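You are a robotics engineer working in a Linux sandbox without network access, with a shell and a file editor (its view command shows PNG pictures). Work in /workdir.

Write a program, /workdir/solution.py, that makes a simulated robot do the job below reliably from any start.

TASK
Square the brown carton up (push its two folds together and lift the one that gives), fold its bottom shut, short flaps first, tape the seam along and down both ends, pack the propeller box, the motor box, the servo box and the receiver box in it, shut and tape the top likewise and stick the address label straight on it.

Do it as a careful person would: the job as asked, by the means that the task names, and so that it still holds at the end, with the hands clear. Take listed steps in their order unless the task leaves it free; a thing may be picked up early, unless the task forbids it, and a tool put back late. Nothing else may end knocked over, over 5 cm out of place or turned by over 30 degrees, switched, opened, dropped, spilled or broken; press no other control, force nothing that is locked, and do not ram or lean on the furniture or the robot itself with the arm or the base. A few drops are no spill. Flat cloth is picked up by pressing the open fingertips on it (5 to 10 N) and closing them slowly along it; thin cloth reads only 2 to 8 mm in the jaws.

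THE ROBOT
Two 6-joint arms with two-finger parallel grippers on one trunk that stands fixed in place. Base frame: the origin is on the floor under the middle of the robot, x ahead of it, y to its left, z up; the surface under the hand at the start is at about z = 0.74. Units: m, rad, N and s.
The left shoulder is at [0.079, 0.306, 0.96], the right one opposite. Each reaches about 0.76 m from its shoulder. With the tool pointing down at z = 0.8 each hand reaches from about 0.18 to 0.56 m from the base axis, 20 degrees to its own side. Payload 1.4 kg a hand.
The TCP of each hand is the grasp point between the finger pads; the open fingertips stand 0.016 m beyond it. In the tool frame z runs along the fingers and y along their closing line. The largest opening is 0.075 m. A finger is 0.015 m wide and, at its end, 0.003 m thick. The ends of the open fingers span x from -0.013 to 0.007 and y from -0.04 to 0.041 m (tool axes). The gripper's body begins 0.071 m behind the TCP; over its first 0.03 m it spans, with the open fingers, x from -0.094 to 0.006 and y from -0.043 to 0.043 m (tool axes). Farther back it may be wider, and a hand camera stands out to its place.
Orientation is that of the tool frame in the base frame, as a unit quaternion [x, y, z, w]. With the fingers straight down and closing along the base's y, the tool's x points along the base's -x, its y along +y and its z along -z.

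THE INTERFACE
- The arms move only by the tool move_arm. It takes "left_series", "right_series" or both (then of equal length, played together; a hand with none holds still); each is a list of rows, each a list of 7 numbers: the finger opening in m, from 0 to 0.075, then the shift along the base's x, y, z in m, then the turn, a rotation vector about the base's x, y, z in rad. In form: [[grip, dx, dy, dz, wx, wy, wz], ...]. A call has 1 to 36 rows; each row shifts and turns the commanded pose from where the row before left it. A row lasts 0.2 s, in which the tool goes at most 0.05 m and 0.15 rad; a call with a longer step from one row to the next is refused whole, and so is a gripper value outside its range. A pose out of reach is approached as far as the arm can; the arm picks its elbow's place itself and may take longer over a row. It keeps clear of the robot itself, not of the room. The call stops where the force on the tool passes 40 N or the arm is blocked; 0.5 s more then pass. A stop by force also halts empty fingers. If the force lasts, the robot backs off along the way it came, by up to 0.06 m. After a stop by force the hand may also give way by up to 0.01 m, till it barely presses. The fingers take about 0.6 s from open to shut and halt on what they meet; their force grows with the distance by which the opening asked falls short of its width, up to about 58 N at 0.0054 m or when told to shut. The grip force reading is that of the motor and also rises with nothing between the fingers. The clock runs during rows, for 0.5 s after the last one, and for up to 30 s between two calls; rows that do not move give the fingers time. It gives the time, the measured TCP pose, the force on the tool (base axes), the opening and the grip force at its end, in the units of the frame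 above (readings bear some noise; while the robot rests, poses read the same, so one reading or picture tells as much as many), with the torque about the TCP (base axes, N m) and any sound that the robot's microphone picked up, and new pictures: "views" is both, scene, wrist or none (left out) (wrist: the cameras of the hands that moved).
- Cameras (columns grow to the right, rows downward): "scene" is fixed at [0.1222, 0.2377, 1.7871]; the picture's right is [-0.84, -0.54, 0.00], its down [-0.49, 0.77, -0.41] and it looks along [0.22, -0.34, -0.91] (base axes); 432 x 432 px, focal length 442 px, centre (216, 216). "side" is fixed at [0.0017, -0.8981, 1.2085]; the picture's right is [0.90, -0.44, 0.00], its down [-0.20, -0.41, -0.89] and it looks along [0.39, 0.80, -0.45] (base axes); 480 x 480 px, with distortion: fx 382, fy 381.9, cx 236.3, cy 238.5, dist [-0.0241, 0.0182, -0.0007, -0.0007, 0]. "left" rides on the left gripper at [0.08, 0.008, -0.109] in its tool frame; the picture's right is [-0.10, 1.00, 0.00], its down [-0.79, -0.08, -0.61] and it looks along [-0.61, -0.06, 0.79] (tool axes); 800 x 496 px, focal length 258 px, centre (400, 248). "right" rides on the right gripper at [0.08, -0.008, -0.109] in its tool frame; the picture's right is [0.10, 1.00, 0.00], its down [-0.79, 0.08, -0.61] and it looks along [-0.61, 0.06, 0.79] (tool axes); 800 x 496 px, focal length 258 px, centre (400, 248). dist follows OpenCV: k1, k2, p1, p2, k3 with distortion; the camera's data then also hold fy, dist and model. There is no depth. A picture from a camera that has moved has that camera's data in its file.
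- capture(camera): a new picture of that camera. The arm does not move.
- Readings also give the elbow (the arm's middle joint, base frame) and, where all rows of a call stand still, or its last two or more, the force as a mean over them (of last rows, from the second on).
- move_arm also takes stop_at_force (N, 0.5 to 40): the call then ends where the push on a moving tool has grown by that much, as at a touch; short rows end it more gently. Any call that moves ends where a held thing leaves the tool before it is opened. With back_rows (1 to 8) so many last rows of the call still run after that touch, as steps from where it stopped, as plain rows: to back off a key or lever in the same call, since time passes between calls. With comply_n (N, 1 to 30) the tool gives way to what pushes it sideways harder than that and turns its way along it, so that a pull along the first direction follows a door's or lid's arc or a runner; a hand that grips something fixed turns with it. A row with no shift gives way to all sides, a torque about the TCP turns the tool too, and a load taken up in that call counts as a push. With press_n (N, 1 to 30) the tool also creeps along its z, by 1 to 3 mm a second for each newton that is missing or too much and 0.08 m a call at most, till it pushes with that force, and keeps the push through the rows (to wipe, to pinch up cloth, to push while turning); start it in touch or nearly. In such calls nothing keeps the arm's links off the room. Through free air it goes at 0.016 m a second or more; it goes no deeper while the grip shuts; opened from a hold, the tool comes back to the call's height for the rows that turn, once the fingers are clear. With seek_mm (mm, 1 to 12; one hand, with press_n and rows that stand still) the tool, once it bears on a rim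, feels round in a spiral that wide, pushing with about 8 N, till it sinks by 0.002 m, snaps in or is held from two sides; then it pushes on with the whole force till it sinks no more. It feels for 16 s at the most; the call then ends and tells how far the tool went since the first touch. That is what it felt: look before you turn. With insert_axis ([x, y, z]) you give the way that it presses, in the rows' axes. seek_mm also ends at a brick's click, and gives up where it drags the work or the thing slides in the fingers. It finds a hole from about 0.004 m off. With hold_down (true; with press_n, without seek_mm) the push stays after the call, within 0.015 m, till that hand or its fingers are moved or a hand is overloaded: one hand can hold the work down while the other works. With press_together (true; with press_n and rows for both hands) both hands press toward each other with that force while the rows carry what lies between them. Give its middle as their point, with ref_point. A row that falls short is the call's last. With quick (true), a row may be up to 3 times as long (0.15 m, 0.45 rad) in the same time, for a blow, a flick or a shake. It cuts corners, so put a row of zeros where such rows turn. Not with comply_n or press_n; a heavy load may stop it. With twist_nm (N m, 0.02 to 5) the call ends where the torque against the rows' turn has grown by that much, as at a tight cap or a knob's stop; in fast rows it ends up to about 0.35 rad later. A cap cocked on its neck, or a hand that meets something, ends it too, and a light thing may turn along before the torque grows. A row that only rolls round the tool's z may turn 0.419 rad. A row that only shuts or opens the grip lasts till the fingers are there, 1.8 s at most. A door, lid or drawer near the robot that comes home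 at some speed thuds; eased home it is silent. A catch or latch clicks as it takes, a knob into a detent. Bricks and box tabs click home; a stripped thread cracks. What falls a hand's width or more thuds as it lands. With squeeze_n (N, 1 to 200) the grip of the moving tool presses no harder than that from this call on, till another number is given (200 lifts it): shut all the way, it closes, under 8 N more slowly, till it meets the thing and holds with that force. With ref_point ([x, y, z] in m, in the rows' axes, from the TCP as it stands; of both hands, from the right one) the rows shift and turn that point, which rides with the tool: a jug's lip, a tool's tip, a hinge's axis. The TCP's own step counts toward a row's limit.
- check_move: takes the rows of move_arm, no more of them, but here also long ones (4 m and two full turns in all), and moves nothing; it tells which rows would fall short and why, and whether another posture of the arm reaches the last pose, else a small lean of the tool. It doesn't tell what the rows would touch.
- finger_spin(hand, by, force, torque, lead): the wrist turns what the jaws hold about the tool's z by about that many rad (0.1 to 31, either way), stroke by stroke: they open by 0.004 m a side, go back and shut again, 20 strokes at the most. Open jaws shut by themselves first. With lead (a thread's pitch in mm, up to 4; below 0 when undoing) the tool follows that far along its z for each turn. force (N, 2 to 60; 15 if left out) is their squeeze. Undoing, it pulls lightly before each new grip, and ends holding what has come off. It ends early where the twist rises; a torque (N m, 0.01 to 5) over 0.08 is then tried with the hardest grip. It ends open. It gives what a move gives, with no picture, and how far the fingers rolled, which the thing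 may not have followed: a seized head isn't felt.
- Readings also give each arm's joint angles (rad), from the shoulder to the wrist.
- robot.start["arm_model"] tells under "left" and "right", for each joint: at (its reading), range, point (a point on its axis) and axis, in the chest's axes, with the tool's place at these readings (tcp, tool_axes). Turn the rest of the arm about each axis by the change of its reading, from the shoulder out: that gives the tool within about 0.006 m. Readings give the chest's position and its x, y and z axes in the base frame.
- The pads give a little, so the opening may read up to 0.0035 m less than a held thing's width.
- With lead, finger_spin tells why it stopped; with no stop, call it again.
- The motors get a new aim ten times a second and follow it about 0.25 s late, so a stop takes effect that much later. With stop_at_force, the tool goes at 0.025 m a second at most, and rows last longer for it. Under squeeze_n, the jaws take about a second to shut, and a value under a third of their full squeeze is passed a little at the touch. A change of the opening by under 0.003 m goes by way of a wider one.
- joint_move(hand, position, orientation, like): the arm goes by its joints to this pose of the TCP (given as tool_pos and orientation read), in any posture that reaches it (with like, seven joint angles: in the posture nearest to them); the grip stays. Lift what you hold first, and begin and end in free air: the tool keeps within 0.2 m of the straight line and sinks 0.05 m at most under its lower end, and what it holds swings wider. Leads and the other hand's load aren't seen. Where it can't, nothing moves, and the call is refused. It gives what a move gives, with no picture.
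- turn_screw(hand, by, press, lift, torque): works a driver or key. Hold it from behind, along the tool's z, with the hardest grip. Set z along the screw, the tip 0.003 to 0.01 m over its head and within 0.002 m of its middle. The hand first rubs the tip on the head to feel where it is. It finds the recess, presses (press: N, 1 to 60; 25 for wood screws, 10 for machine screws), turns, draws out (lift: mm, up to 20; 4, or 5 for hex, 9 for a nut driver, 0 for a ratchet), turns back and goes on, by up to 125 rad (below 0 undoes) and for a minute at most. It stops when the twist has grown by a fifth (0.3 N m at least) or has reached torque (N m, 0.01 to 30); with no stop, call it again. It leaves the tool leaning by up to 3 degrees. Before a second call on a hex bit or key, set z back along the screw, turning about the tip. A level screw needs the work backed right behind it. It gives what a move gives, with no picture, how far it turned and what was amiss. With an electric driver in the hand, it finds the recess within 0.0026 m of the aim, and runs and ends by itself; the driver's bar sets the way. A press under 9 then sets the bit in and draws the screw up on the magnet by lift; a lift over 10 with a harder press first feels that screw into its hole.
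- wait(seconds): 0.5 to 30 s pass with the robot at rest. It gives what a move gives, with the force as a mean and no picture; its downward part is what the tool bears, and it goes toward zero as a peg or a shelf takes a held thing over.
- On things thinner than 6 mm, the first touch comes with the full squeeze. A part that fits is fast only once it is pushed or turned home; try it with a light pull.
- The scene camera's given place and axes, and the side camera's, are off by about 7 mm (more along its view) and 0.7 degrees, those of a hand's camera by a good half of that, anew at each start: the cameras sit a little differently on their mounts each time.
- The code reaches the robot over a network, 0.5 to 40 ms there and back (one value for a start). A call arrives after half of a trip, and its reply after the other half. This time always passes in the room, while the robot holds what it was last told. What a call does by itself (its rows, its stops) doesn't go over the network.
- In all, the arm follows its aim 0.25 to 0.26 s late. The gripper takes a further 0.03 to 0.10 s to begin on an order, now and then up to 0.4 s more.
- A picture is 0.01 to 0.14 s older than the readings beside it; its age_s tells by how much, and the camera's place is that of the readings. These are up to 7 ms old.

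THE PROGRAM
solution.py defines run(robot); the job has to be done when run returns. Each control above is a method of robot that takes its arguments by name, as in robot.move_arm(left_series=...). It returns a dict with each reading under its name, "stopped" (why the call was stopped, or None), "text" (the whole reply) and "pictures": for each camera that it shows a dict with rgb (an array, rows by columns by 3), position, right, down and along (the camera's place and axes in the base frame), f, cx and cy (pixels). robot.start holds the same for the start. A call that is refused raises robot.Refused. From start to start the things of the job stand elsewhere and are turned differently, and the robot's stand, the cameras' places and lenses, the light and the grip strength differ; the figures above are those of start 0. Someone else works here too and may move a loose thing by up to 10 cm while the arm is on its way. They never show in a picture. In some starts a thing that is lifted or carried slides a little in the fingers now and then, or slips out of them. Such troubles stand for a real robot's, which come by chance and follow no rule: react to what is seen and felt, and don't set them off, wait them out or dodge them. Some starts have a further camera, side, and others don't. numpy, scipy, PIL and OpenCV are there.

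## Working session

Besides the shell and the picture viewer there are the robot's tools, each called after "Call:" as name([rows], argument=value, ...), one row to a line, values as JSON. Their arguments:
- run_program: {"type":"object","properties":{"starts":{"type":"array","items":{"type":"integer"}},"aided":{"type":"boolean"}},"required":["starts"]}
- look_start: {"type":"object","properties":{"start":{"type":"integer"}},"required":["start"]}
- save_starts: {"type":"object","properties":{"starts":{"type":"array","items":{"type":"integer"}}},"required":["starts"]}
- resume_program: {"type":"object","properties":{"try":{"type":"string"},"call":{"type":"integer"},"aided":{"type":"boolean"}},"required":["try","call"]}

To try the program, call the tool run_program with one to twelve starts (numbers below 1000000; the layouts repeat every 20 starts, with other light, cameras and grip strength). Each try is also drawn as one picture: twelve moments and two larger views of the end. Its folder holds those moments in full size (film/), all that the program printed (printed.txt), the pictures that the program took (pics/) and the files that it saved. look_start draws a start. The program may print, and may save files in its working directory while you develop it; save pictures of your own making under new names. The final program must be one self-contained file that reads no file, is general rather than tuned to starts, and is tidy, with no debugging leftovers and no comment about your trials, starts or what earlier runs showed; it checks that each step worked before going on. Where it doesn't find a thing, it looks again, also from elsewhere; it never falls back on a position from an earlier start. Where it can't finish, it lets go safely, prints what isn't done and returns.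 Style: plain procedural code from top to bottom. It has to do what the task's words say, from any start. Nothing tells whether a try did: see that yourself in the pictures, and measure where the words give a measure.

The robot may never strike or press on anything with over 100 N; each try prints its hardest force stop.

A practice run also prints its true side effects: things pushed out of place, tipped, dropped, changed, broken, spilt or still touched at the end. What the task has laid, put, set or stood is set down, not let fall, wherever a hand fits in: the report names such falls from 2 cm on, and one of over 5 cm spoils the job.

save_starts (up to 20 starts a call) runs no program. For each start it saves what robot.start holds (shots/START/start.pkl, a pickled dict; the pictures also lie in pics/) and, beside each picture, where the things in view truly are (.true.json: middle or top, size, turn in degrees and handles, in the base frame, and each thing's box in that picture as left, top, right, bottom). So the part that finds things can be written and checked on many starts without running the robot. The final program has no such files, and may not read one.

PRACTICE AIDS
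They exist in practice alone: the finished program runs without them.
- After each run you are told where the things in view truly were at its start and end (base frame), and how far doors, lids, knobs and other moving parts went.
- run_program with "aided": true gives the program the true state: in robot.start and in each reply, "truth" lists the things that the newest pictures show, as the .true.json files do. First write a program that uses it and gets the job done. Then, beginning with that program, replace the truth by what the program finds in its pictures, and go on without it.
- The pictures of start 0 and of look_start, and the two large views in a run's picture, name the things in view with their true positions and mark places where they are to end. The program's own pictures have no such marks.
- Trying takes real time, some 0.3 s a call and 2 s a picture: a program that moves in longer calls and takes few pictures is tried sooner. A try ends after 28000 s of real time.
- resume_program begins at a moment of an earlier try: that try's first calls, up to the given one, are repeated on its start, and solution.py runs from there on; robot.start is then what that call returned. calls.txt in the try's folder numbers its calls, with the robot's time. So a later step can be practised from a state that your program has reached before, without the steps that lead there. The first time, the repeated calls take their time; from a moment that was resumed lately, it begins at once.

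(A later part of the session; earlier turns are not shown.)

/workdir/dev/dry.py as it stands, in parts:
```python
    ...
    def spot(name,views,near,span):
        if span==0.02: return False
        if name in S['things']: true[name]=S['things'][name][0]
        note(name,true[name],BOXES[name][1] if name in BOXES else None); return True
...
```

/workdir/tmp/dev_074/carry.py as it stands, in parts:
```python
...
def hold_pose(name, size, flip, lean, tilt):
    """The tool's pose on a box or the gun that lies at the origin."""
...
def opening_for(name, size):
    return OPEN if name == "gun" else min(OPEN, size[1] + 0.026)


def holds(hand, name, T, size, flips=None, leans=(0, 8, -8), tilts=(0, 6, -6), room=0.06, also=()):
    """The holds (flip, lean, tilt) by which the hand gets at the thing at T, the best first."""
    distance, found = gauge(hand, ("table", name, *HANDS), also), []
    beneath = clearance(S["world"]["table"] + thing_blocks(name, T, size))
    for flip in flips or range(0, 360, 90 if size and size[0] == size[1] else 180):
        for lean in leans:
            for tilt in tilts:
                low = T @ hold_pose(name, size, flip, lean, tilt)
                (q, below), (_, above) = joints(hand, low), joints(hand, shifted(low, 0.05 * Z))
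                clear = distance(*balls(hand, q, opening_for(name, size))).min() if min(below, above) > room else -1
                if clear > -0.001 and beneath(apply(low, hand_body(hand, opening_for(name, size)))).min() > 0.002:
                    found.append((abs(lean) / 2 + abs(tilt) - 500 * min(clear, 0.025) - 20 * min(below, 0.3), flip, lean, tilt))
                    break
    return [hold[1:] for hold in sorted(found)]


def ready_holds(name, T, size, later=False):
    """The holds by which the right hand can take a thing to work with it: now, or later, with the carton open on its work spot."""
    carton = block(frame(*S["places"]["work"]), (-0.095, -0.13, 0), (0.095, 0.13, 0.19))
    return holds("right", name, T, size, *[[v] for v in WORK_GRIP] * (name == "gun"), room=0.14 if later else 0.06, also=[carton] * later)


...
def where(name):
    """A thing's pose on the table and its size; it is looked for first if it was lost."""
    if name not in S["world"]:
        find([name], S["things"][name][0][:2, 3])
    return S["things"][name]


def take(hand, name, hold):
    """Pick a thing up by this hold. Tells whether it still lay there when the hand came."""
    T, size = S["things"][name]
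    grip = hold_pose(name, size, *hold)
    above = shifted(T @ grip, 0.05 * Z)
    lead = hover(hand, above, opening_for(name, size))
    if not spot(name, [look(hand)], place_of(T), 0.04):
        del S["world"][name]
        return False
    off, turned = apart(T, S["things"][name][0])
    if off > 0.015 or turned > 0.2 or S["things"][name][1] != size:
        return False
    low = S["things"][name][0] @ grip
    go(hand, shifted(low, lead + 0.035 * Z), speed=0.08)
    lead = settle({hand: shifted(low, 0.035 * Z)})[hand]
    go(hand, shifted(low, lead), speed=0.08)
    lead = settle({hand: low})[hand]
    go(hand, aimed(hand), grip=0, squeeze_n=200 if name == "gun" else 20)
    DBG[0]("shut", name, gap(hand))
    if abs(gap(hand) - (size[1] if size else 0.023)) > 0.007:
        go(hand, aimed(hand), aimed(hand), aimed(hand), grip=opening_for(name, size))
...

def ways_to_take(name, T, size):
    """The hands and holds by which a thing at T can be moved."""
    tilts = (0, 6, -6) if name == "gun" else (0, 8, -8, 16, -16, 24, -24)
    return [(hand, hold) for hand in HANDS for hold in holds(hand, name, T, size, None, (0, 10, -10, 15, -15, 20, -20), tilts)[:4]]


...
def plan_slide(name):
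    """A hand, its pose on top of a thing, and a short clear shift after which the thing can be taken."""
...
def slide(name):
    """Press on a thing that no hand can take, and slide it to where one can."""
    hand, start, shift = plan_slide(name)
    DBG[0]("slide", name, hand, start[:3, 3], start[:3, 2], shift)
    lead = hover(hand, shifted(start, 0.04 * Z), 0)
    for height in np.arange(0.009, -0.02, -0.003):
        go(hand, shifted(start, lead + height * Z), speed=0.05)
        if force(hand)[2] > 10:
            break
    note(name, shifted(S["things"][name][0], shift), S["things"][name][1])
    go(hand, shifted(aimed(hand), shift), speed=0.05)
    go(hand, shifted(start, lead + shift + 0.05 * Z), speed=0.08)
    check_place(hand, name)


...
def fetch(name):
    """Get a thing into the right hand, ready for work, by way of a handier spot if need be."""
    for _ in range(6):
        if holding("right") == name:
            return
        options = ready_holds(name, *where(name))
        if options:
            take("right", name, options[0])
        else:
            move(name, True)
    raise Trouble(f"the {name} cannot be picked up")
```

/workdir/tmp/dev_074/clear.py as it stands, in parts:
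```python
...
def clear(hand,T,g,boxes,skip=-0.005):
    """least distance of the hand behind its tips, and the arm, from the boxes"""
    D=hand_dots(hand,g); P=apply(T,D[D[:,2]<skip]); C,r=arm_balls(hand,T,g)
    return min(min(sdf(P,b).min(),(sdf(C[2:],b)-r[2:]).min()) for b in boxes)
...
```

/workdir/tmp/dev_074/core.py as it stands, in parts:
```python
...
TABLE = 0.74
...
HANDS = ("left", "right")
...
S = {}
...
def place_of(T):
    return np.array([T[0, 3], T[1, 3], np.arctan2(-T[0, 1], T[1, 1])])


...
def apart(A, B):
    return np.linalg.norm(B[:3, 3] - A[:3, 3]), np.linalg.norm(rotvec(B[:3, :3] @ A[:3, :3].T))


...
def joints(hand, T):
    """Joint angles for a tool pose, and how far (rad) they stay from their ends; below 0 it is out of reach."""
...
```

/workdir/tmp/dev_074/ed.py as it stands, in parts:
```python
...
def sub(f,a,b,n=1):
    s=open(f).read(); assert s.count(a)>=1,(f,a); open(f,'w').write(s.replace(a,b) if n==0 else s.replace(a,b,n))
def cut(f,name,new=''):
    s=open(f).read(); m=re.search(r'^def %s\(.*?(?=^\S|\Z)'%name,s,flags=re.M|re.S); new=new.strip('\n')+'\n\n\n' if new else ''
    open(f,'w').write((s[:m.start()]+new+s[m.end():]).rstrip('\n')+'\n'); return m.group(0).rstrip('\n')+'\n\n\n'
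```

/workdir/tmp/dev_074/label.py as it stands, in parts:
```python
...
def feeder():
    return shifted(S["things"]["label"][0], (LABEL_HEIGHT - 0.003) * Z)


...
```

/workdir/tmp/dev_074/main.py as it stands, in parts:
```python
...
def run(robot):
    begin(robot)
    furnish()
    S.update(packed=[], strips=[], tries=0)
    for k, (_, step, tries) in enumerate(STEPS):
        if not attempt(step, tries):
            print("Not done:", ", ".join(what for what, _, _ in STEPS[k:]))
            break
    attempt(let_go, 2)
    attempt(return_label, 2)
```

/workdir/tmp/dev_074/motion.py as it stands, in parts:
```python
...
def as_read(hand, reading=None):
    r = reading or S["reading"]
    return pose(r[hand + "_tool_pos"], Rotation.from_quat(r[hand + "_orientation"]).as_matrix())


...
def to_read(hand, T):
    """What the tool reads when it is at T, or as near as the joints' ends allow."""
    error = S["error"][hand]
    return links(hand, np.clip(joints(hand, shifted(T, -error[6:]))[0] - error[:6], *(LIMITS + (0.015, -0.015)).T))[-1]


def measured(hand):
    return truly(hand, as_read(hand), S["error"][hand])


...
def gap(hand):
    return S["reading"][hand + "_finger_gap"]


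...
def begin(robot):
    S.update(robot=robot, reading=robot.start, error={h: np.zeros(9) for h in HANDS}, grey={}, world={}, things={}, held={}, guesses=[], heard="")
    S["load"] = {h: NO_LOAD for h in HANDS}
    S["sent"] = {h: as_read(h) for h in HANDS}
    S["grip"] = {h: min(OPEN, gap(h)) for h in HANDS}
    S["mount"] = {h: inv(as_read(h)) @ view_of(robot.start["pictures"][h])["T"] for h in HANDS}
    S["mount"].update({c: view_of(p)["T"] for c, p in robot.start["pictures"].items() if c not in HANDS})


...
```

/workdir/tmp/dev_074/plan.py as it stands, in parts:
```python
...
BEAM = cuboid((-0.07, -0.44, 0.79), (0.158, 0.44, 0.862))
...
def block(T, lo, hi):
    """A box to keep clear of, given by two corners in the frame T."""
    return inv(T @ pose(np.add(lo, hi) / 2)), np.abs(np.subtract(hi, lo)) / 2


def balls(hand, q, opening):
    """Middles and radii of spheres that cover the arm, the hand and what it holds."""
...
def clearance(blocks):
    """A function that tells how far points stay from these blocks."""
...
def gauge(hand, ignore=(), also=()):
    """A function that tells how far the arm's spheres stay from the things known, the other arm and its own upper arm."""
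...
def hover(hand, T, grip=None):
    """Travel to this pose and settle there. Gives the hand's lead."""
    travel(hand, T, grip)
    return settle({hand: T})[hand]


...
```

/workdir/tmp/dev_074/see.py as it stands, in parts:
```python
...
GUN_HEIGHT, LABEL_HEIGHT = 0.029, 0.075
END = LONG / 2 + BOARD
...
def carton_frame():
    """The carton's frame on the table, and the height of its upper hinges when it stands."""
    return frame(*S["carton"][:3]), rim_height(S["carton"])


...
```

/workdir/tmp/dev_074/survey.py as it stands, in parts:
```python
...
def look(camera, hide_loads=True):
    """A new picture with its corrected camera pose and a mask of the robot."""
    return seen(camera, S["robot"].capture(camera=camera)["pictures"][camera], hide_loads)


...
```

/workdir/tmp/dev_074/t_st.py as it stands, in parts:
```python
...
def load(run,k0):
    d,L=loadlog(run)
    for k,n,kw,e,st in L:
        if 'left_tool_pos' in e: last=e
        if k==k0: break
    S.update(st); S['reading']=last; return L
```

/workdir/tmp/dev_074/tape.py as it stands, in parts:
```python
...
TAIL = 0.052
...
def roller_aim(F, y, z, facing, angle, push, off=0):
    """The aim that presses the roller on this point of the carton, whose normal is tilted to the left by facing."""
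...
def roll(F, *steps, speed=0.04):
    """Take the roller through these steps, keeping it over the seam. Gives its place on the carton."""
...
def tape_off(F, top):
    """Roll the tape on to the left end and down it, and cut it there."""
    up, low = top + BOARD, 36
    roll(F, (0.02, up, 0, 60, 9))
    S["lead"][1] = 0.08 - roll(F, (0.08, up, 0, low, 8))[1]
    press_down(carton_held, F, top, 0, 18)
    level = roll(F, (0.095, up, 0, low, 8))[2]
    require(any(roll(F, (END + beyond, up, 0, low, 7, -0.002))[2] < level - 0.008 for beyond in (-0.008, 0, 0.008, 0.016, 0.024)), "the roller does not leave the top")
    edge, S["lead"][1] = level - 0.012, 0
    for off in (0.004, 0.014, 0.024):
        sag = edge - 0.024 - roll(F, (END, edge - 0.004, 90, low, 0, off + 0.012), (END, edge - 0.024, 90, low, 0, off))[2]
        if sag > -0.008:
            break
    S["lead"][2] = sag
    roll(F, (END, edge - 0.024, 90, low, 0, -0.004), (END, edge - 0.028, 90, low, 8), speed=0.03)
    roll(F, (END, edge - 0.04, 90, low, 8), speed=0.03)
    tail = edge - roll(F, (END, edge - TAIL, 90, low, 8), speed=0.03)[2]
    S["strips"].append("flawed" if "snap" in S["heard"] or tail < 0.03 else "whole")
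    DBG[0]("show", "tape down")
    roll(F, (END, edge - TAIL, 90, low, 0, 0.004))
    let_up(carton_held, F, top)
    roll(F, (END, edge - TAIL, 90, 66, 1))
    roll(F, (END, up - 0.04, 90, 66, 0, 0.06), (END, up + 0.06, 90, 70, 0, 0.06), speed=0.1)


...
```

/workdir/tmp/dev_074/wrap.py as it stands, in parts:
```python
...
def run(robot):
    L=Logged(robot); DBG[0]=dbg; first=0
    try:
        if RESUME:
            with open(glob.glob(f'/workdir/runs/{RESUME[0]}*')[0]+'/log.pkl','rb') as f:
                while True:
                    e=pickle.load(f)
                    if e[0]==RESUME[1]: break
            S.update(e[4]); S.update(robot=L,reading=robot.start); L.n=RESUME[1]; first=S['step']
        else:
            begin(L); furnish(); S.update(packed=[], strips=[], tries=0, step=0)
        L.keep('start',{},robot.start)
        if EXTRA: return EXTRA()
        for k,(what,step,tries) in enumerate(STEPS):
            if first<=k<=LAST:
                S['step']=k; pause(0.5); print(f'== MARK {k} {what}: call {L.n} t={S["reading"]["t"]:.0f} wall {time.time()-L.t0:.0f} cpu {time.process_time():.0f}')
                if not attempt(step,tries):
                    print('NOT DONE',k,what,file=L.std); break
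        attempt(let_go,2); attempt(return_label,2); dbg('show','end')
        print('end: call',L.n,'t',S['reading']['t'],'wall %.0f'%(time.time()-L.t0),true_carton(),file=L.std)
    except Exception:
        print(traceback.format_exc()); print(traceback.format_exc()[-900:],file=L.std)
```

View /workdir/tmp/m.png

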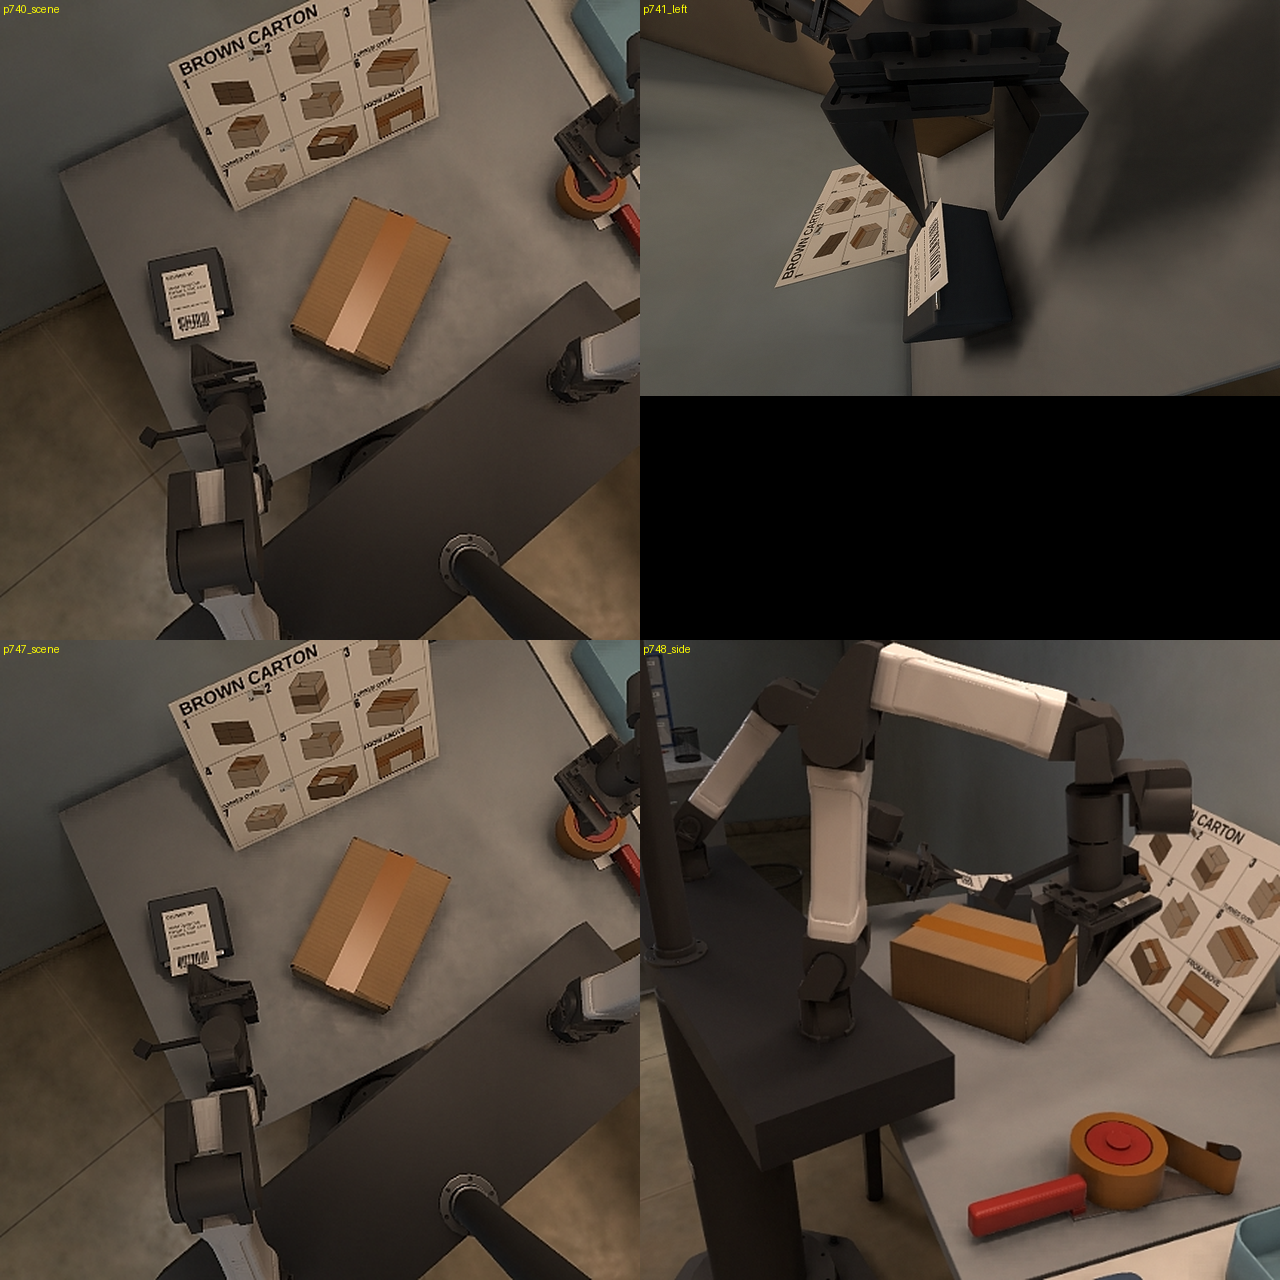

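```bash
cd /workdir/dev; for f in ../runs/07[0-4]_start*/log.txt; do grep "peel<stick_label" $f | grep " g=0\.[0-9] " | head -1 | awk '{printf "%s ", $5}'; done; echo; cat body.py; cat plan.py
```

```text
e=3,-0,12 e=4,1,10 e=1,2,6 e=3,-2,5 e=2,-1,8 e=2,1,11 e=2,-1,7 e=2,-2,11 e=6,1,10 e=4,0,13 e=7,-4,7 e=3,4,8 e=4,-0,15 e=6,-3,10 e=5,2,12 e=5,-3,14 e=2,1,12 e=3,0,10 e=5,2,5 e=4,-0,9 e=5,-2,10 e=4,3,9 e=5,-0,13 e=3,-0,11 e=4,2,12 e=2,-0,12 e=4,-1,13 e=2,-1,13 e=6,0,10 e=4,1,8 e=2,-4,10 e=5,2,12 e=6,-1,10 e=1,-2,5 e=4,-1,12 e=1,-1,7 e=3,-3,11 
from cam import *


def cuboid(lo, hi):
    return np.array([[x, y, z] for x in (lo[0], hi[0]) for y in (lo[1], hi[1]) for z in (lo[2], hi[2])], float)


def barrel(a, b, radius, n=8):
    R = aim(np.subtract(b, a), [0.31, 0.52, 0.79])
    ring = radius * np.array([np.cos(t) * R[:, 0] + np.sin(t) * R[:, 1] for t in np.arange(n) * 2 * np.pi / n])
    return np.vstack([ring + a, ring + b])


def hand_parts(hand, opening):
    """Convex pieces of a hand, as corner points in the tool frame."""
    parts = []
    for s in (-1, 1):
        g = opening / 2
        parts.append(np.array([[x, s * (g + y), z] for x, y, z in (
            (0.006, 0, 0.016), (-0.011, 0, 0.016), (0.006, 0.003, 0.016), (-0.011, 0.003, 0.016), (0.006, 0.008, -0.008),
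            (0.006, 0, -0.06), (0.006, 0.022, -0.06), (-0.05, 0, -0.045), (-0.05, 0.022, -0.06), (-0.05, 0, -0.06))]))
        parts.append(cuboid((-0.094, s * (g - 0.015), -0.067), (0.006, s * (g + 0.022), -0.056)))
    parts.append(cuboid((-0.078, -0.043, -0.093), (-0.011, 0.043, -0.064)))
    parts.append(barrel((-0.0445, 0, -0.09), (-0.0445, 0, -0.2), 0.031))
    y = 0.008 if hand == "left" else -0.008
    parts.append(barrel((0.083, y, -0.112), (0.1, y, -0.134), 0.018))
    parts.append(barrel((0.09, y, -0.125), (-0.02, 0, -0.14), 0.006, 4))
    return parts


def hand_body(hand, opening):
    """Corner points of the hand behind its fingers, in the tool frame."""
    points = np.vstack(hand_parts(hand, opening))
    return points[points[:, 2] < -0.04]


def arm_parts(hand, T, opening):
    """Convex pieces of a whole arm in the base frame, for this tool pose."""
    q = joints(hand, T)[0]
    shoulder, elbow, first, second, _ = links(hand, q)
    across = turn(q[0] * Z) @ Y
    out = -np.cross(across, unit(second - first))
    bent = elbow + 0.06 * np.cross(unit(first - elbow), across)
    return [apply(T, p) for p in hand_parts(hand, opening)] + [
        barrel(second + 0.03 * out, second + 0.078 * out, 0.033), barrel(first, second + 0.04 * out - 0.03 * unit(second - first), 0.03),
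        barrel(first - 0.035 * across, first + 0.035 * across, 0.035), barrel(first, bent, 0.038),
        barrel(elbow, bent, 0.05), barrel(shoulder, elbow, 0.042)]


def paint(view, parts, grow=0):
    """The picture's mask of these convex pieces."""
    mask = np.zeros(view["rgb"].shape[:2], np.uint8)
    for part in parts:
        depth = (part - view["T"][:3, 3]) @ view["T"][:3, 2] - 0.015
        a, b = np.nonzero((depth[:, None] > 0) & (depth < 0))
        part = np.vstack([part[depth > 0], part[a] + (part[b] - part[a]) * (depth[a] / (depth[a] - depth[b]))[:, None]])
        if len(part) > 2:
            cv2.fillConvexPoly(mask, cv2.convexHull(project(view, part).round().astype(np.int32)), 1)
    return cv2.dilate(mask, cv2.getStructuringElement(cv2.MORPH_ELLIPSE, (2 * grow + 1,) * 2)) if grow else mask
from body import *
from motion import *

BEAM = cuboid((-0.07, -0.44, 0.79), (0.158, 0.44, 0.862))
POST = cuboid((-0.08, -0.03, 0.86), (-0.015, 0.03, 1.7))
MARGIN = 0.025
FINGER = np.array([[-0.0025, 0.002, 0.009, 0.008], [-0.005, 0.004, -0.005, 0.011], [-0.003, 0.006, -0.022, 0.011], [-0.022, 0.006, -0.024, 0.012],
                   *[[x, 0.01, -0.043, 0.012] for x in (-0.004, -0.022, -0.04)], *[[x, 0.008, -0.062, 0.014] for x in np.linspace(-0.085, -0.004, 5)]])
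PALM = np.array([*[[x, y, -0.08, 0.021] for x in (-0.06, -0.03) for y in (-0.025, 0, 0.025)], *[[-0.0445, 0, z, 0.033] for z in (-0.11, -0.14, -0.17)],
                 [0.092, 0, -0.123, 0.027], *[[x, 0, -0.13, 0.012] for x in (0.005, 0.03, 0.055)]])
GIRTH = np.r_[0.033, 0.035, 0.035, [0.042] * 8]


def block(T, lo, hi):
    """A box to keep clear of, given by two corners in the frame T."""
    return inv(T @ pose(np.add(lo, hi) / 2)), np.abs(np.subtract(hi, lo)) / 2


def balls(hand, q, opening):
    """Middles and radii of spheres that cover the arm, the hand and what it holds."""
    shoulder, elbow, first, second, T = links(hand, q)
    finger = FINGER + [0, opening / 2, 0, 0]
    own = np.vstack([finger, finger * [1, -1, 1, 1], PALM, S["load"][hand]])
    out = np.cross(unit(second - first), [-np.sin(q[0]), np.cos(q[0]), 0])
    arm = [second, second + 0.06 * out, (first + second) / 2, *np.linspace(first, elbow, 6), *np.linspace(elbow, shoulder, 4)[1:3]]
    return np.vstack([apply(T, own[:, :3]), arm]), np.r_[own[:, 3], GIRTH]


def corners_of(blocks):
    return [apply(inv(T), cuboid(-half, half)) for T, half in blocks]


def clearance(blocks):
    """A function that tells how far points stay from these blocks."""
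    frames, halves = np.array([b[0][:3] for b in blocks]), np.array([b[1] for b in blocks])

    def distance(points):
        d = np.abs((points @ frames[:, :, :3].reshape(-1, 3).T).reshape(len(points), -1, 3) + frames[:, :, 3]) - halves
        return (np.linalg.norm(np.maximum(d, 0), axis=2) + np.minimum(d.max(2), 0)).min(1)

    return distance


def world_without(*names):
    return [b for name, blocks in S["world"].items() if name not in names for b in blocks]


def gauge(hand, ignore=(), also=()):
    """A function that tells how far the arm's spheres stay from the things known, the other arm and its own upper arm."""
    other, from_things = HANDS[hand == "left"], clearance([*world_without(*ignore), *also])
    centres, sizes = balls(other, joints(other, aimed(other))[0], gap(other))

    def distance(points, radii):
        d = from_things(points)
        if other not in ignore:
            d = np.minimum(d, (np.linalg.norm(points[:, None] - centres, axis=2) - sizes).min(1))
        upper = np.vstack([points[-3:], BASE[hand], BASE[hand] - 0.06 * Z])
        d[:-10] = np.minimum(d[:-10], np.linalg.norm(points[:-10, None] - upper, axis=2).min(1) - 0.072)
        return d - radii

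    return distance


def way(hand, q0, q1, opening):
    """Joint angles that lead from q0 to q1 clear of everything, or None."""
    distance = gauge(hand)
    ends = [(p, distance(p, r)) for p, r in (balls(hand, q, opening) for q in (q0, q1))]
    lever = np.array([0.5, 0.5, 0.45, 0.25, 0.2, 0.12]) + 0.2 * bool(len(S["load"][hand]))

    def free(a, b):
        s, length = 0, np.linalg.norm((b - a) * lever) + 1e-9
        while True:
            p, r = balls(hand, a + s * (b - a), opening)
            need = np.min([d - 0.002 + 0.15 * np.linalg.norm(p - at, axis=1) for at, d in ends], 0)
            spare = (distance(p, r) - np.minimum(need, MARGIN)).min()
            if spare < 0 or s == 1:
                return spare >= 0
            s = min(1, s + (0.01 + spare) / length)

    if ends[1][1].min() < -0.03:
        return None
    if free(q0, q1):
        return [q0, q1]
    chance, trees, found = np.random.default_rng(0), [[[q0]], [[q1]]], []
    for i in range(1500):
        mine, others = trees[i % 2], trees[1 - i % 2]
        q = mine[chance.integers(len(mine))][-1] + chance.normal(0, chance.uniform(0.01, 0.1), 6) / lever
        q = np.clip(q, LIMITS[:, 0] + [0, 0, 0.5, 0, 0, 0] + 0.13, LIMITS[:, 1] - 0.13)
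        a, b = (min(tree, key=lambda path: np.linalg.norm((path[-1] - q) * lever)) for tree in (mine, others))
        if free(a[-1], q):
            mine.append(a + [q])
            if free(q, b[-1]):
                found.append((a + [q] + b[::-1])[::1 - 2 * (i % 2)])
        if len(found) > 3 or (found and i > 400):
            break
    if not found:
        return None
    path = min(found, key=lambda p: np.linalg.norm(np.diff(p, axis=0) * lever, axis=1).sum())
    for _ in range(2):
        path, short = [a + s * (b - a) for a, b in zip(path, path[1:]) for s in (0, 0.5)] + path[-1:], []
        while len(path) > 1:
            short.append(path[0])
            path = path[next((k for k in range(len(path) - 1, 1, -1) if free(path[0], path[k])), 1):]
        path = (short + path)[::-1]
    return path


def sweep(hand, q0, q1, pace=1):
    """The rows that take the arm from one set of joint angles to another."""
    fine = [links(hand, q0 + s * (q1 - q0))[-1] for s in np.linspace(0, 1, 13)]
    n = int(np.ceil(12 * max(max(d / 0.046, a / 0.14) for d, a in map(apart, fine, fine[1:])) / pace)) or 1
    return [links(hand, q0 + s * (q1 - q0))[-1] for s in np.arange(1, n + 1) / n]


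def travel(hand, T, grip=None):
    """Take the hand through free air to this pose."""
    q, room = joints(hand, T)
    path = way(hand, joints(hand, aimed(hand))[0], q, max(gap(hand), grip or 0)) if room > -0.05 else None
    require(path, f"the {hand} hand finds no free way")
    rows = [row for a, b in zip(path, path[1:]) for row in sweep(hand, a, b, 0.7 if len(S["load"][hand]) else 1)]
    play({hand: rows}, None if grip is None else {hand: grip})


def hover(hand, T, grip=None):
    """Travel to this pose and settle there. Gives the hand's lead."""
    travel(hand, T, grip)
    return settle({hand: T})[hand]


def parking(hand):
    return pose([0.27, 0.42 if hand == "left" else -0.5, 0.98], aim([0.15, 0, -1], -X))


def park(*hands):
    for hand in hands:
        if max(apart(aimed(hand), parking(hand))) > 0.03:
            travel(hand, parking(hand))


def furnish():
    """Note the table and the robot's stand."""
    S["world"] = {"table": [block(np.eye(4), (-1, -2, 0.5), (2, 2, TABLE))],
                  "stand": [block(np.eye(4), BEAM[0], BEAM[-1]), block(np.eye(4), POST[0] - 0.02, POST[-1] + 0.02)]}


def clear_of_stand(points):
    """How far a thing with these points lies in front of the robot's stand, whose beam hangs low over the table."""
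    return np.where(np.abs(points[..., 1]) < BEAM[-1, 1] + 0.02, points[..., 0] - BEAM[-1, 0], 1).min(-1)


def axes(azimuth, lean, roll=0):
    """Tool axes with the fingers leaning from straight down toward this azimuth. With no roll the camera is behind them."""
    return rot(Z, azimuth) @ rot(Y, -lean) @ aim(-Z, -X) @ rot(Z, roll)
```

```bash
cd /workdir/dev; cat t_st.py; cat > t_x.py <<'E'
from t_st import *
for call in (505,529,553,577,601,626,628):
    load('074_start111',call)
    h='right'; dist=clearance(S['world']['stand'])
    out=[]
    for T in (as_read(h),S['sent'][h],measured(h)):
        P,r=balls(h,joints(h,T)[0],gap(h)); d=dist(P)-r; out.append(f'{d.min()*1e3:.0f}@{d.argmin()}')
    print(call,out,as_read(h)[:3,3],as_read(h)[:3,2],as_read(h)[:3,0], (measured(h)-as_read(h))[:3,3], joints(h,as_read(h))[0])
load('074_start111',503); name='servo box'; T,size=S['things'][name]; print(ready_holds(name,T,size))
for hold in ready_holds(name,T,size):
    low=T@hold_pose(name,size,*hold); out=[]
    for A in (low,to_read('right',low)):
        P,r=balls('right',joints('right',A)[0],opening_for(name,size)); d=clearance(S['world']['stand'])(P)-r; out.append(f'{d.min()*1e3:.0f}@{d.argmin()}')
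    print(hold,out)
E
python3 t_x.py; cat pack.py
```

```text
from data import *
from main import *
np.set_printoptions(precision=3,suppress=True,linewidth=200)
def load(run,k0):
    d,L=loadlog(run)
    for k,n,kw,e,st in L:
        if 'left_tool_pos' in e: last=e
        if k==k0: break
    S.update(st); S['reading']=last; return L
505 ['7@4', '7@4', '4@6'] [0.221 0.077 0.811] [-0.019 -0.035 -0.999] [-0.025 -0.999  0.036] [-0.002  0.006  0.   ] [ 1.203  0.871  1.263  1.047  0.005 -0.342]
529 ['8@4', '7@4', '4@6'] [0.221 0.083 0.811] [-0.015 -0.034 -0.999] [-0.025 -0.999  0.034] [-0.002  0.006  0.   ] [ 1.207  0.89   1.228  1.06   0.002 -0.338]
553 ['7@4', '5@4', '3@6'] [0.22  0.082 0.814] [-0.017 -0.037 -0.999] [-0.022 -0.999  0.037] [-0.002  0.006  0.   ] [ 1.209  0.886  1.225  1.071  0.003 -0.34 ]
577 ['7@4', '6@4', '3@6'] [0.22  0.082 0.814] [-0.014 -0.031 -0.999] [-0.014 -0.999  0.031] [-0.002  0.006  0.001] [ 1.209  0.878  1.237  1.061  0.002 -0.347]
601 ['7@4', '6@4', '4@6'] [0.221 0.082 0.812] [-0.016 -0.032 -0.999] [-0.022 -0.999  0.033] [-0.002  0.006  0.   ] [ 1.208  0.885  1.234  1.059  0.003 -0.341]
626 ['8@4', '9@4', '5@6'] [0.221 0.081 0.805] [-0.036 -0.032 -0.999] [-0.033 -0.999  0.033] [-0.002  0.006  0.   ] [ 1.199  0.896  1.241  1.047  0.022 -0.339]
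628 ['10@4', '11@4', '7@4'] [0.222 0.08  0.768] [-0.029 -0.036 -0.999] [-0.035 -0.999  0.037] [-0.002  0.006  0.   ] [ 1.197  0.96   1.279  0.948  0.014 -0.338]
[(180, 0, 0), (180, 8, 0), (180, -8, 0)]
(180, 0, 0) ['5@7', '8@4']
(180, 8, 0) ['5@7', '8@4']
(180, -8, 0) ['5@7', '8@4']
from tape import *

LANES = {"propeller box": 0.036, "motor box": -0.024, "servo box": -0.024, "receiver box": 0.036}


def in_carton(name):
    """Look into the carton for this box."""
    F, top = carton_frame()
    travel("right", F @ pose([0, -0.008, 0.25], rot(Y, -12) @ aim(-Z, -Y)))
    for view in (look("right"), look("scene")):
        mouth = paint(view, [apply(F, cuboid((-WIDE / 2, -LONG / 2, top), (WIDE / 2, LONG / 2, top)))])
        far = np.linalg.norm(view["T"][:3, 3] - F[:3, 3])
        area = (tint(view, BOXES[name][0])[..., 1] > 0.5)[mouth > view["hidden"]].sum() * (far / view["f"]) ** 2
        DBG[0]("inside", name, area)
        if area > 0.0005:
            return True
    return False


def stow(name):
    """Put a box into the carton, on what is in its lane. The hand only just fits the carton's length."""
    fetch(name)
    F, lane, size = carton_frame()[0], LANES[name], S["things"][name][1]
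    floor = 2 * BOARD + sum(S["things"][other][1][2] for other in S["packed"] if LANES[other] == lane)
    depth = apply(inv(S["held"]["right"][2]), cuboid(*box_corners(size)))[:, 2].max()
    tilt = 0 if lane < 0 else 10 if floor < 0.02 else 5
    at = lambda y, z, tilt=tilt: F @ pose([lane, -y, z], rot(Y, -tilt) @ aim(-Z, -Y))
    above, entry, low = at(0.008, 0.25, 12), at(0.008, 0.125), at(-0.014, floor + depth + 0.0003 * tilt + 0.001)
    lead = hover("right", above)
    require(holding("right"), f"the {name} has slipped out")
    check_unmoved()
    go("right", shifted(at(0.008, 0.18), lead), shifted(entry, lead), speed=0.1)
    lead = settle({"right": entry})["right"]
    go("right", shifted(at(-0.014, 0.1), lead), speed=0.06)
    lead = lower("right", low, lead)
    release("right")
    go("right", *[shifted(T, lead) for T in (at(-0.014, 0.1), entry, at(0.008, 0.18), above)], speed=0.1)


def pack(name):
    if name in S["world"] or not in_carton(name):
        stow(name)
        require(in_carton(name), f"the {name} is not in the carton")
    S["packed"].append(name)
    see_carton()
```

```bash
cd /workdir/dev; python3 - <<'E'
from ed import *
sub('carry.py','''    distance, found = gauge(hand, ("table", name, *HANDS), also), []
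''','''    distance, found = gauge(hand, ("table", name, *HANDS), [*also, beam_and(0.012)]), []
''')
sub('carry.py','''def holds(hand''','''def beam_and(more):
    """The stand's beam and some room before it, which the robot keeps for itself."""
    return block(np.eye(4), BEAM[0], BEAM[-1] + more * X)


def holds(hand''')
sub('carry.py','also=[carton] * later)','also=[carton, beam_and(0.02)] * later)')
sub('carry.py','''    lead = hover(hand, above, opening_for(name, size))
    if not spot(name, [look(hand)], place_of(T), 0.04):
        del S["world"][name]
        return False
    off, turned = apart(T, S["things"][name][0])
    if off > 0.015 or turned > 0.2 or S["things"][name][1] != size:
        return False
''','''    S["missed"].add((hand, name, hold[0]))
    lead = hover(hand, above, opening_for(name, size))
    if not spot(name, [look(hand)], place_of(T), 0.04):
        del S["world"][name]
    off, turned = apart(T, S["things"][name][0])
    if name not in S["world"] or off > 0.015 or turned > 0.2 or S["things"][name][1] != size:
        S["missed"].clear()
        return False
''')
sub('carry.py','''    del S["world"][name]
    if name == "gun":
        load''','''    S["missed"].clear()
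    del S["world"][name]
    if name == "gun":
        load''')
cut('carry.py','ways_to_take','''
def untried(hand, name, options):
    """Those of these holds that have not just failed."""
    return [hold for hold in options if (hand, name, hold[0]) not in S["missed"]]


def ways_to_take(name, T, size):
    """The hands and holds by which a thing at T can be moved."""
    leans, tilts = (0, 10, -10, 15, -15, 20, -20), (0, 6, -6) if name == "gun" else (0, 8, -8, 16, -16, 24, -24)
    return [(hand, hold) for hand in HANDS for hold in untried(hand, name, holds(hand, name, T, size, None, leans, tilts))[:4]]
''')
sub('carry.py','''    hand, start, shift = plan_slide(name)
''','''    S["missed"].clear()
    hand, start, shift = plan_slide(name)
''')
sub('carry.py','options = ready_holds(name, *where(name))','options = untried("right", name, ready_holds(name, *where(name)))')
sub('motion.py','guesses=[], heard="")','guesses=[], heard="")\n    S.update(packed=[], strips=[], missed=set(), tries=0)')
sub('main.py','    S.update(packed=[], strips=[], tries=0)\n','')
sub('wrap.py',"S.update(e[4]); S.update(robot=L","S['missed']=set(); S.update(e[4]); S.update(robot=L")
sub('label.py','(LABEL_HEIGHT - 0.003) * Z','(LABEL_HEIGHT + 0.003) * Z')
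sub('tape.py','''    tail = edge - roll(F, (END, edge - TAIL, 90, low, 8), speed=0.03)[2]
    S["strips"].append("flawed" if "snap" in S["heard"] or tail < 0.03 else "whole")
''','''    torn = "snap" in S["heard"]
    tail = edge - roll(F, (END, edge - TAIL, 90, low, 8), speed=0.03)[2]
    S["strips"].append("flawed" if torn or tail < 0.03 else "whole")
''')
E
cat > t_y.py <<'E'
from t_st import *
for run,call in (('074_start100',718),('074_start111',259),('074_start104',250),('074_start104',690),('074_start101',250),('074_start103',250),('074_start106',250)):
    L=load(run,call)
    if 'right' not in S['held']: print(run,call,'no gun'); continue
    F,top=carton_frame(); S['lead']=np.zeros(3); dist=clearance(S['world']['stand']); out=[]
    for low in (36,32,28,24):
        o=[]
        for step in ((0.08,top,0,low,8),(END,top-0.004,90,low,0,0.016),(END,top-TAIL,90,low,8),(END,top-TAIL,90,low,0)):
            T=to_read('right',roller_aim(F,*step)); q,room=joints('right',T); P,r=balls('right',q,0.022)
            o.append((room,(dist(P)-r).min(),(P[:,2]-r).min()-TABLE))
        o=np.array(o).min(0); out.append(f'{low}: J{o[0]:.2f} s{o[1]*1e3:.0f} t{o[2]*1e3:.0f}')
    print(run,call,f'{top:.2f}',*out)
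E
python3 t_y.py
```

```text
074_start100 718 0.10 36: J0.18 s15 t42 32: J0.16 s9 t42 28: J0.14 s3 t42 24: J0.12 s-3 t43
074_start111 259 no gun
074_start104 250 no gun
074_start104 690 0.10 36: J0.23 s6 t22 32: J0.21 s-0 t22 28: J0.19 s-7 t23 24: J0.17 s-13 t23
074_start101 250 no gun
074_start103 250 0.19 36: J0.20 s14 t121 32: J0.18 s8 t121 28: J0.15 s3 t121 24: J0.13 s-1 t121
074_start106 250 0.19 36: J0.29 s22 t117 32: J0.26 s17 t117 28: J0.24 s12 t116 24: J0.22 s7 t115
```

```bash
cd /workdir/dev; (./D "0 2 4 6 8 10 12 14 16 18" "1 3 5 7 9 11 13 15 17 19" > ../tmp/dd.txt 2>&1 &) ; ./G 074_start109 625 662 | grep -v "settle\|withdraw\|rest<" | cut -c1-190; python3 mont.py 074_start109 2 560 629 630
```

```text
#625 t=1114 take<fetch R e=-7,-1,-4 a=2 F=1,0,-5 g=22.0 
#626 t=1120 travel<tape_on R e=-92,-137,-47 a=71 F=-0,-1,0 g=0.0  STOP row 25 (right hand): the held thing left the tool
Trouble: stopped in row 25 (right hand): the held thing left the tool; the commanded pose is now the measured one
  > TROUBLE stopped in row 25 (right hand): the held thing left the tool; the commanded pose is now the measured one @ play<travel<tape_on<tape_seam<tape<attempt
  > show trouble mid 0.400 -0.162 0.052 yaw -62 tilt 90 BT=52 FT=53 RT=89
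#635 t=1128 travel<park L e=-3,-3,-0 a=2 F=3,2,0 g=15.1 
#636 t=1132 travel<park R e=4,-0,-4 a=3 F=-1,-0,-2 g=15.1 
#639 t=1137 travel<see_carton L e=-3,5,-2 a=2 F=-3,0,-2 g=15.1 
#640 t=1141 travel<see_carton R e=0,3,-0 a=2 F=1,0,3 g=15.1 
#643 t=1145 travel<park L e=4,-1,-0 a=1 F=2,1,1 g=15.1 
#644 t=1148 travel<park R e=-3,-0,1 a=1 F=-2,2,-0 g=15.1 
    guess 0.401 -0.159 yaw 27.1 sh 2 up [55 55 86 85] lo [90 90 90 90]  -> 0.401 -0.160 yaw 27.3 sh 3 up [49 55 87 87] lo [90 90 90 90]  0.85 2.50
  > carton 0.401 -0.160 yaw 27.3 sh 3 up [49 55 87 87] lo [90 90 90 90]  share 0.85 | TRUE mid 0.400 -0.162 0.052 yaw -62 tilt 90 BT=52 FT=53 LT=89 LW=88 RT=89
#646 t=1151 travel<find R e=-7,4,1 a=3 F=-1,2,-1 g=15.1 
#648 t=1152 travel<park R e=8,-3,-0 a=2 F=1,-1,1 g=15.1 
  > spot gun [ 0.561 -0.55   2.088] 0.84 0.84 [0.002 0.001 0.011] | err [-3.  4.] 1 z 0.029 age 0
  > room gun 0.1394
  > slide gun right [ 0.557 -0.528  0.809] [ 0.235 -0.109 -0.966] [-0.106  0.028  0.   ]
#650 t=1158 travel<hover R e=-4,4,2 a=2 F=-4,2,0 g=0.0 
#654 t=1162 slide<move R e=-2,1,3 a=0 F=0,0,1 g=0.0 
#655 t=1162 slide<move R e=-1,1,3 a=0 F=0,0,1 g=0.0 
#656 t=1163 slide<move R e=-1,2,3 a=0 F=-0,-0,2 g=0.0 
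#657 t=1164 slide<move R e=-1,1,3 a=0 F=-1,0,1 g=0.0 
#658 t=1165 slide<move R e=-0,1,3 a=0 F=-1,0,2 g=0.0 
#659 t=1166 slide<move R e=-1,1,4 a=0 F=-0,1,5 g=0.0 
#660 t=1166 slide<move R e=-0,2,6 a=1 F=0,-1,11 g=0.0 
#661 t=1169 slide<move R e=16,-7,6 a=4 F=4,-2,4 g=0.0 
#662 t=1170 slide<move R e=3,-1,-2 a=1 F=0,-0,-2 g=0.0 
(1120, 20)
```

View /workdir/tmp/m.png

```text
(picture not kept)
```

View /workdir/runs/074_start101/film.png

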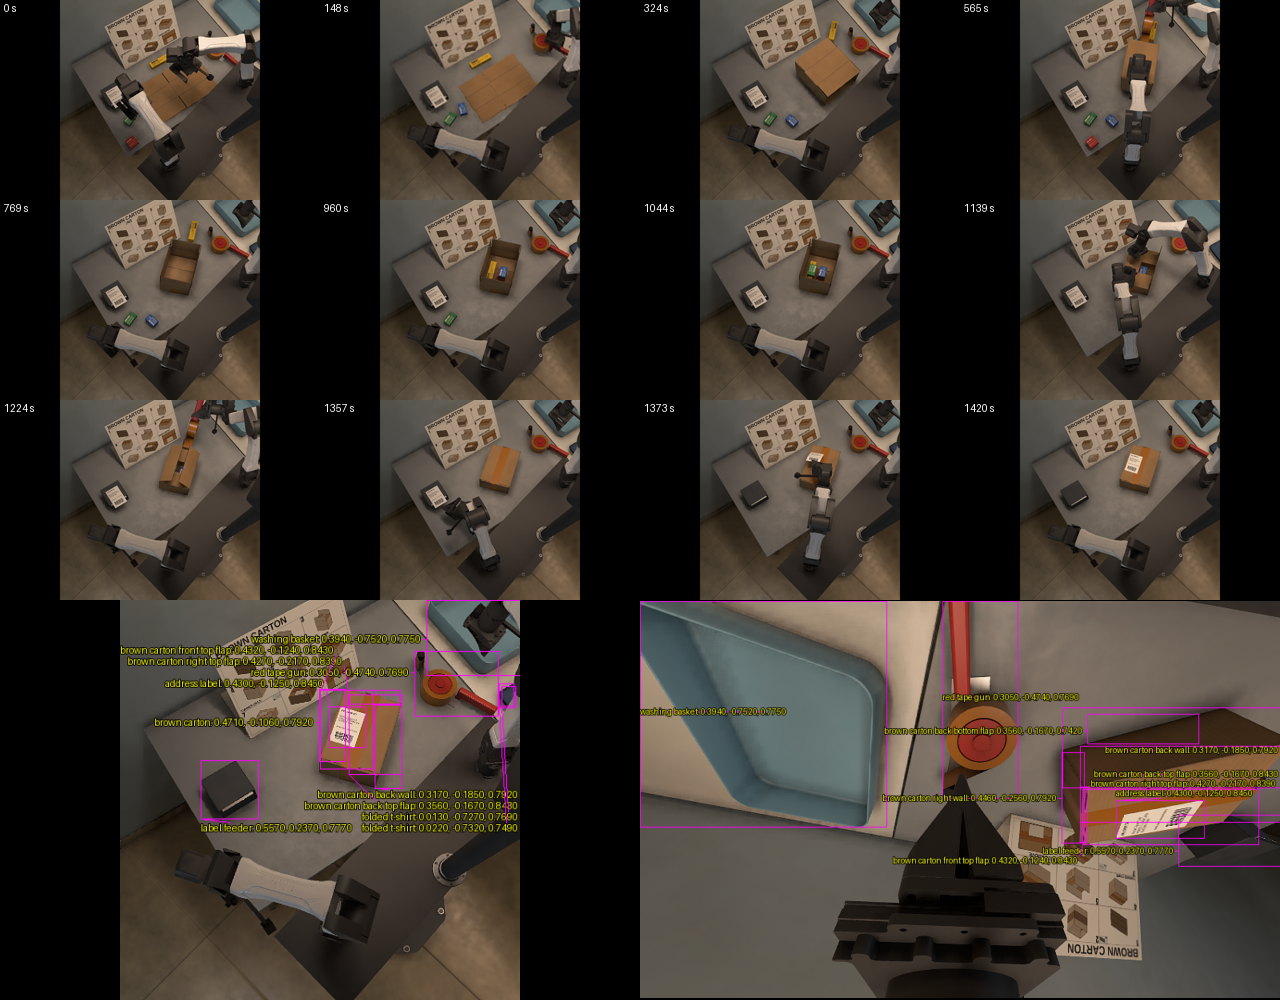

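```bash
cd /workdir/dev; for i in $(seq 57); do [ -s ../tmp/dd.txt ] && break; sleep 10; done; grep -c "^==" ../tmp/d1.txt ../tmp/d2.txt
```

```text
../tmp/d1.txt:7
../tmp/d2.txt:7
```

```bash
cd /workdir/dev; for i in $(seq 57); do [ -s ../tmp/dd.txt ] && break; sleep 10; done; cat ../tmp/dd.txt | grep -v "release<\|lower<stow\| arms" | cut -c1-260
```

```text
== 0 t=981 calls=448 cpu=74 gun:r(180, 0, 0)->[ 240 -640]-10 pro:r(0, 0, 0)->[ 480 -600]90 mot:l(180, 0, 0)->[280  60]30 rec:r(180, 0, 0)->[ 200 -520]60 [0,0] [12,0] ser:l(180, 0, 0)->[300  80]30 (-20,90)
== 2 t=921 calls=415 cpu=88 gun:r(180, -15, 0)->[ 260 -500]-0 pro:r(180, -10, 0)->[ 480 -480]90 rec:r(0, -10, -16)->[ 220 -360]-0 [6,0] ser:l(0, 0, 0)->[320 120]-0 (0,90)
== 4 t=964 calls=437 cpu=77 gun:r(180, 0, 0)->[ 280 -580]-0 pro:r(0, 0, 0)->[ 500 -460]60 ser:r(0, 0, 0)->[ 200 -480]90 [-12,-6] [0,0] rec:l(180, 0, 0)->[280  80]30 (0,90)
== 6 t=954 calls=443 cpu=117 gun:r(180, 0, 0)->[ 420 -540]-10 pro:r(180, -10, -8)->[ 280 -460]30 [6,0] gun:r(180, 0, 0)->[ 460 -440]40 mot:l(90, 0, 0)->[380 100]-0 ser:l(0, 0, 0)->[380  80]-0 rec:l(0, 0, 0)->[380  80]-0 (0,90)
== 8 t=961 calls=447 cpu=74 gun:r(180, -15, 0)->[ 260 -500]-0 pro:r(180, 0, 0)->[ 480 -480]90 [0,-6] [-6,6] mot:l(90, 0, 0)->[260  80]30 ser:l(180, 0, 0)->[240 100]90 rec:l(180, 0, 0)->[280  80]30 (-20,90)
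== 10 t=925 calls=418 cpu=79 gun:r(180, -10, 0)->[ 260 -540]-0 pro:r(180, 0, 0)->[ 480 -540]90 [0,0] ser:l(0, 0, 0)->[320  80]-0 rec:l(0, 0, 0)->[320  80]-0 (0,90)
== 12 t=920 calls=416 cpu=88 gun:r(180, 0, 0)->[ 300 -520]10 pro:r(0, 0, 24)->[ 560 -540]90 [24,0] ser:l(0, 0, 0)->[360 100]90 rec:r(0, 20, -8)->[ 300 -300]120 (-20,-90)
== 14 t=904 calls=401 cpu=66 gun:r(180, 0, 0)->[ 200 -620]-0 pro:r(180, 0, 8)->[ 460 -640]60 mot:l(180, 0, 0)->[280  40]60 [0,0] (-40,-90)
== 16 t=908 calls=405 cpu=75 gun:r(180, 0, 0)->[ 280 -600]-0 pro:r(0, 10, 0)->[ 460 -540]-0 [-6,-6] [0,0] (0,90)
== 18 t=939 calls=432 cpu=74 gun:r(180, 0, 0)->[ 200 -520]-0 pro:r(180, 0, 0)->[ 480 -540]-0 mot:l(0, 0, 0)->[260 120]-0 [0,0] [6,0] ser:l(0, 0, 0)->[260  80]60 (0,90)
== 1 t=981 calls=462 cpu=74 gun:r(180, -15, 0)->[ 460 -440]-10 pro:r(0, 10, 0)->[ 240 -420]120 ser:l(180, 0, 0)->[300 200]-0 [0,-12] [12,0] gun:r(180, 0, 0)->[ 400 -400]40 mot:l(0, 0, 0)->[260 100]-0 rec:l(0, 0, 0)->[260  80]30 (10,90)
== 3 t=951 calls=432 cpu=108 gun:r(180, 0, 0)->[ 520 -500]40 pro:r(180, -10, -8)->[ 300 -480]120 [12,0] mot:r(270, -20, 0)->[ 280 -300]30 ser:l(0, 0, 0)->[360  80]-0 rec:l(180, 0, 0)->[360  80]-0 (-10,90)
== 5 t=949 calls=431 cpu=78 gun:r(180, 0, 0)->[ 280 -560]-0 pro:r(0, 0, 0)->[ 500 -460]60 mot:l(180, 0, 0)->[300 120]-0 [0,0] ser:l(180, 10, 0)->[300  80]30 rec:l(0, 0, 0)->[300  80]30 (0,90)
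== 7 t=964 calls=448 cpu=78 gun:r(180, -15, 0)->[ 220 -540]-10 pro:r(0, 0, 0)->[ 440 -540]150 mot:l(0, 0, 0)->[300 120]-0 [0,-12] [12,0] ser:l(180, -10, 0)->[280  80]-0 rec:l(180, 0, 0)->[280  80]-0 (0,90)
== 9 t=924 calls=421 cpu=75 gun:r(180, 0, 0)->[ 220 -580]-10 pro:r(0, 0, 0)->[ 460 -540]60 [0,-6] [12,0] ser:l(0, 0, 0)->[280  80]-0 (0,90)
== 11 t=947 calls=435 cpu=77 gun:r(180, 0, 0)->[ 260 -500]-0 pro:r(0, 10, 0)->[ 480 -500]90 rec:r(180, 15, 0)->[ 480 -380]-0 [0,-18] [0,0] ser:l(0, 0, 0)->[240 100]-0 (0,90)
== 13 t=959 calls=436 cpu=89 gun:r(180, -15, 0)->[ 260 -540]-0 pro:r(0, 0, 0)->[ 500 -460]60 [6,-12] [6,6] ser:l(0, 10, 0)->[320  80]-0 rec:l(0, 0, 0)->[320  80]-0 (0,90)
== 15 t=942 calls=443 cpu=82 gun:r(180, -15, 0)->[ 460 -440]-10 pro:r(0, 20, 0)->[ 260 -400]60 [0,0] gun:r(180, 0, 0)->[ 420 -400]40 mot:l(90, 0, 0)->[280 100]30 ser:l(0, 0, 0)->[280 100]30 rec:l(0, 0, 0)->[280 100]30 (0,90)
== 17 t=914 calls=405 cpu=210 gun:r(180, 0, 0)->[ 280 -580]-0 [6,-6] mot:l(0, 0, 0)->[340 140]-0 ser:l(0, 0, 0)->[300  60]60 (0,90)
== 19 t=910 calls=404 cpu=103 gun:r(180, -15, 0)->[ 280 -580]-0 [6,-6] ser:l(0, 0, 0)->[340  80]-0 rec:l(180, 0, 0)->[340  80]-0 (0,90)
carry<clamp_and_carry<stand_up l label 12:2
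carry<clamp_and_carry<turn_over l motor box 19:4
carry<clamp_and_carry<turn_over l motor box 4:2
clamp_and_carry<stand_up l label 12:1
clamp_and_carry<turn_over l motor box 4:2
lower<put<move l stand 11:2
put<move<make_room r J3 14:0
roll<tape_off<tape_seam r stand 11:1
roll<tape_off<tape_seam r stand 4:1 16:1
sink<meet_folds<drag r gun 13:2
sink<meet_folds<drag r gun 4:1
sink<meet_folds<drag r stand 11:2
sink<meet_folds<drag r table 11:2
sink<meet_folds<open_up r gun 4:3
take<fetch<stow r leaflet 16:4
take<move<fetch l label 9:1
take<move<make_room r stand 1:-2 3:1 7:-1 13:0
take<move<make_room r stand 2:-2 8:-2
take<move<make_room r table 2:3 12:4
travel<tape_on<tape_seam r leaflet 11:3
travel<tape_on<tape_seam r leaflet 16:0
```

```bash
cd /workdir/dev; python3 build.py dev - 0; cp -r /workdir/dev /workdir/tmp/dev_075
```

```text
2412 lines
```

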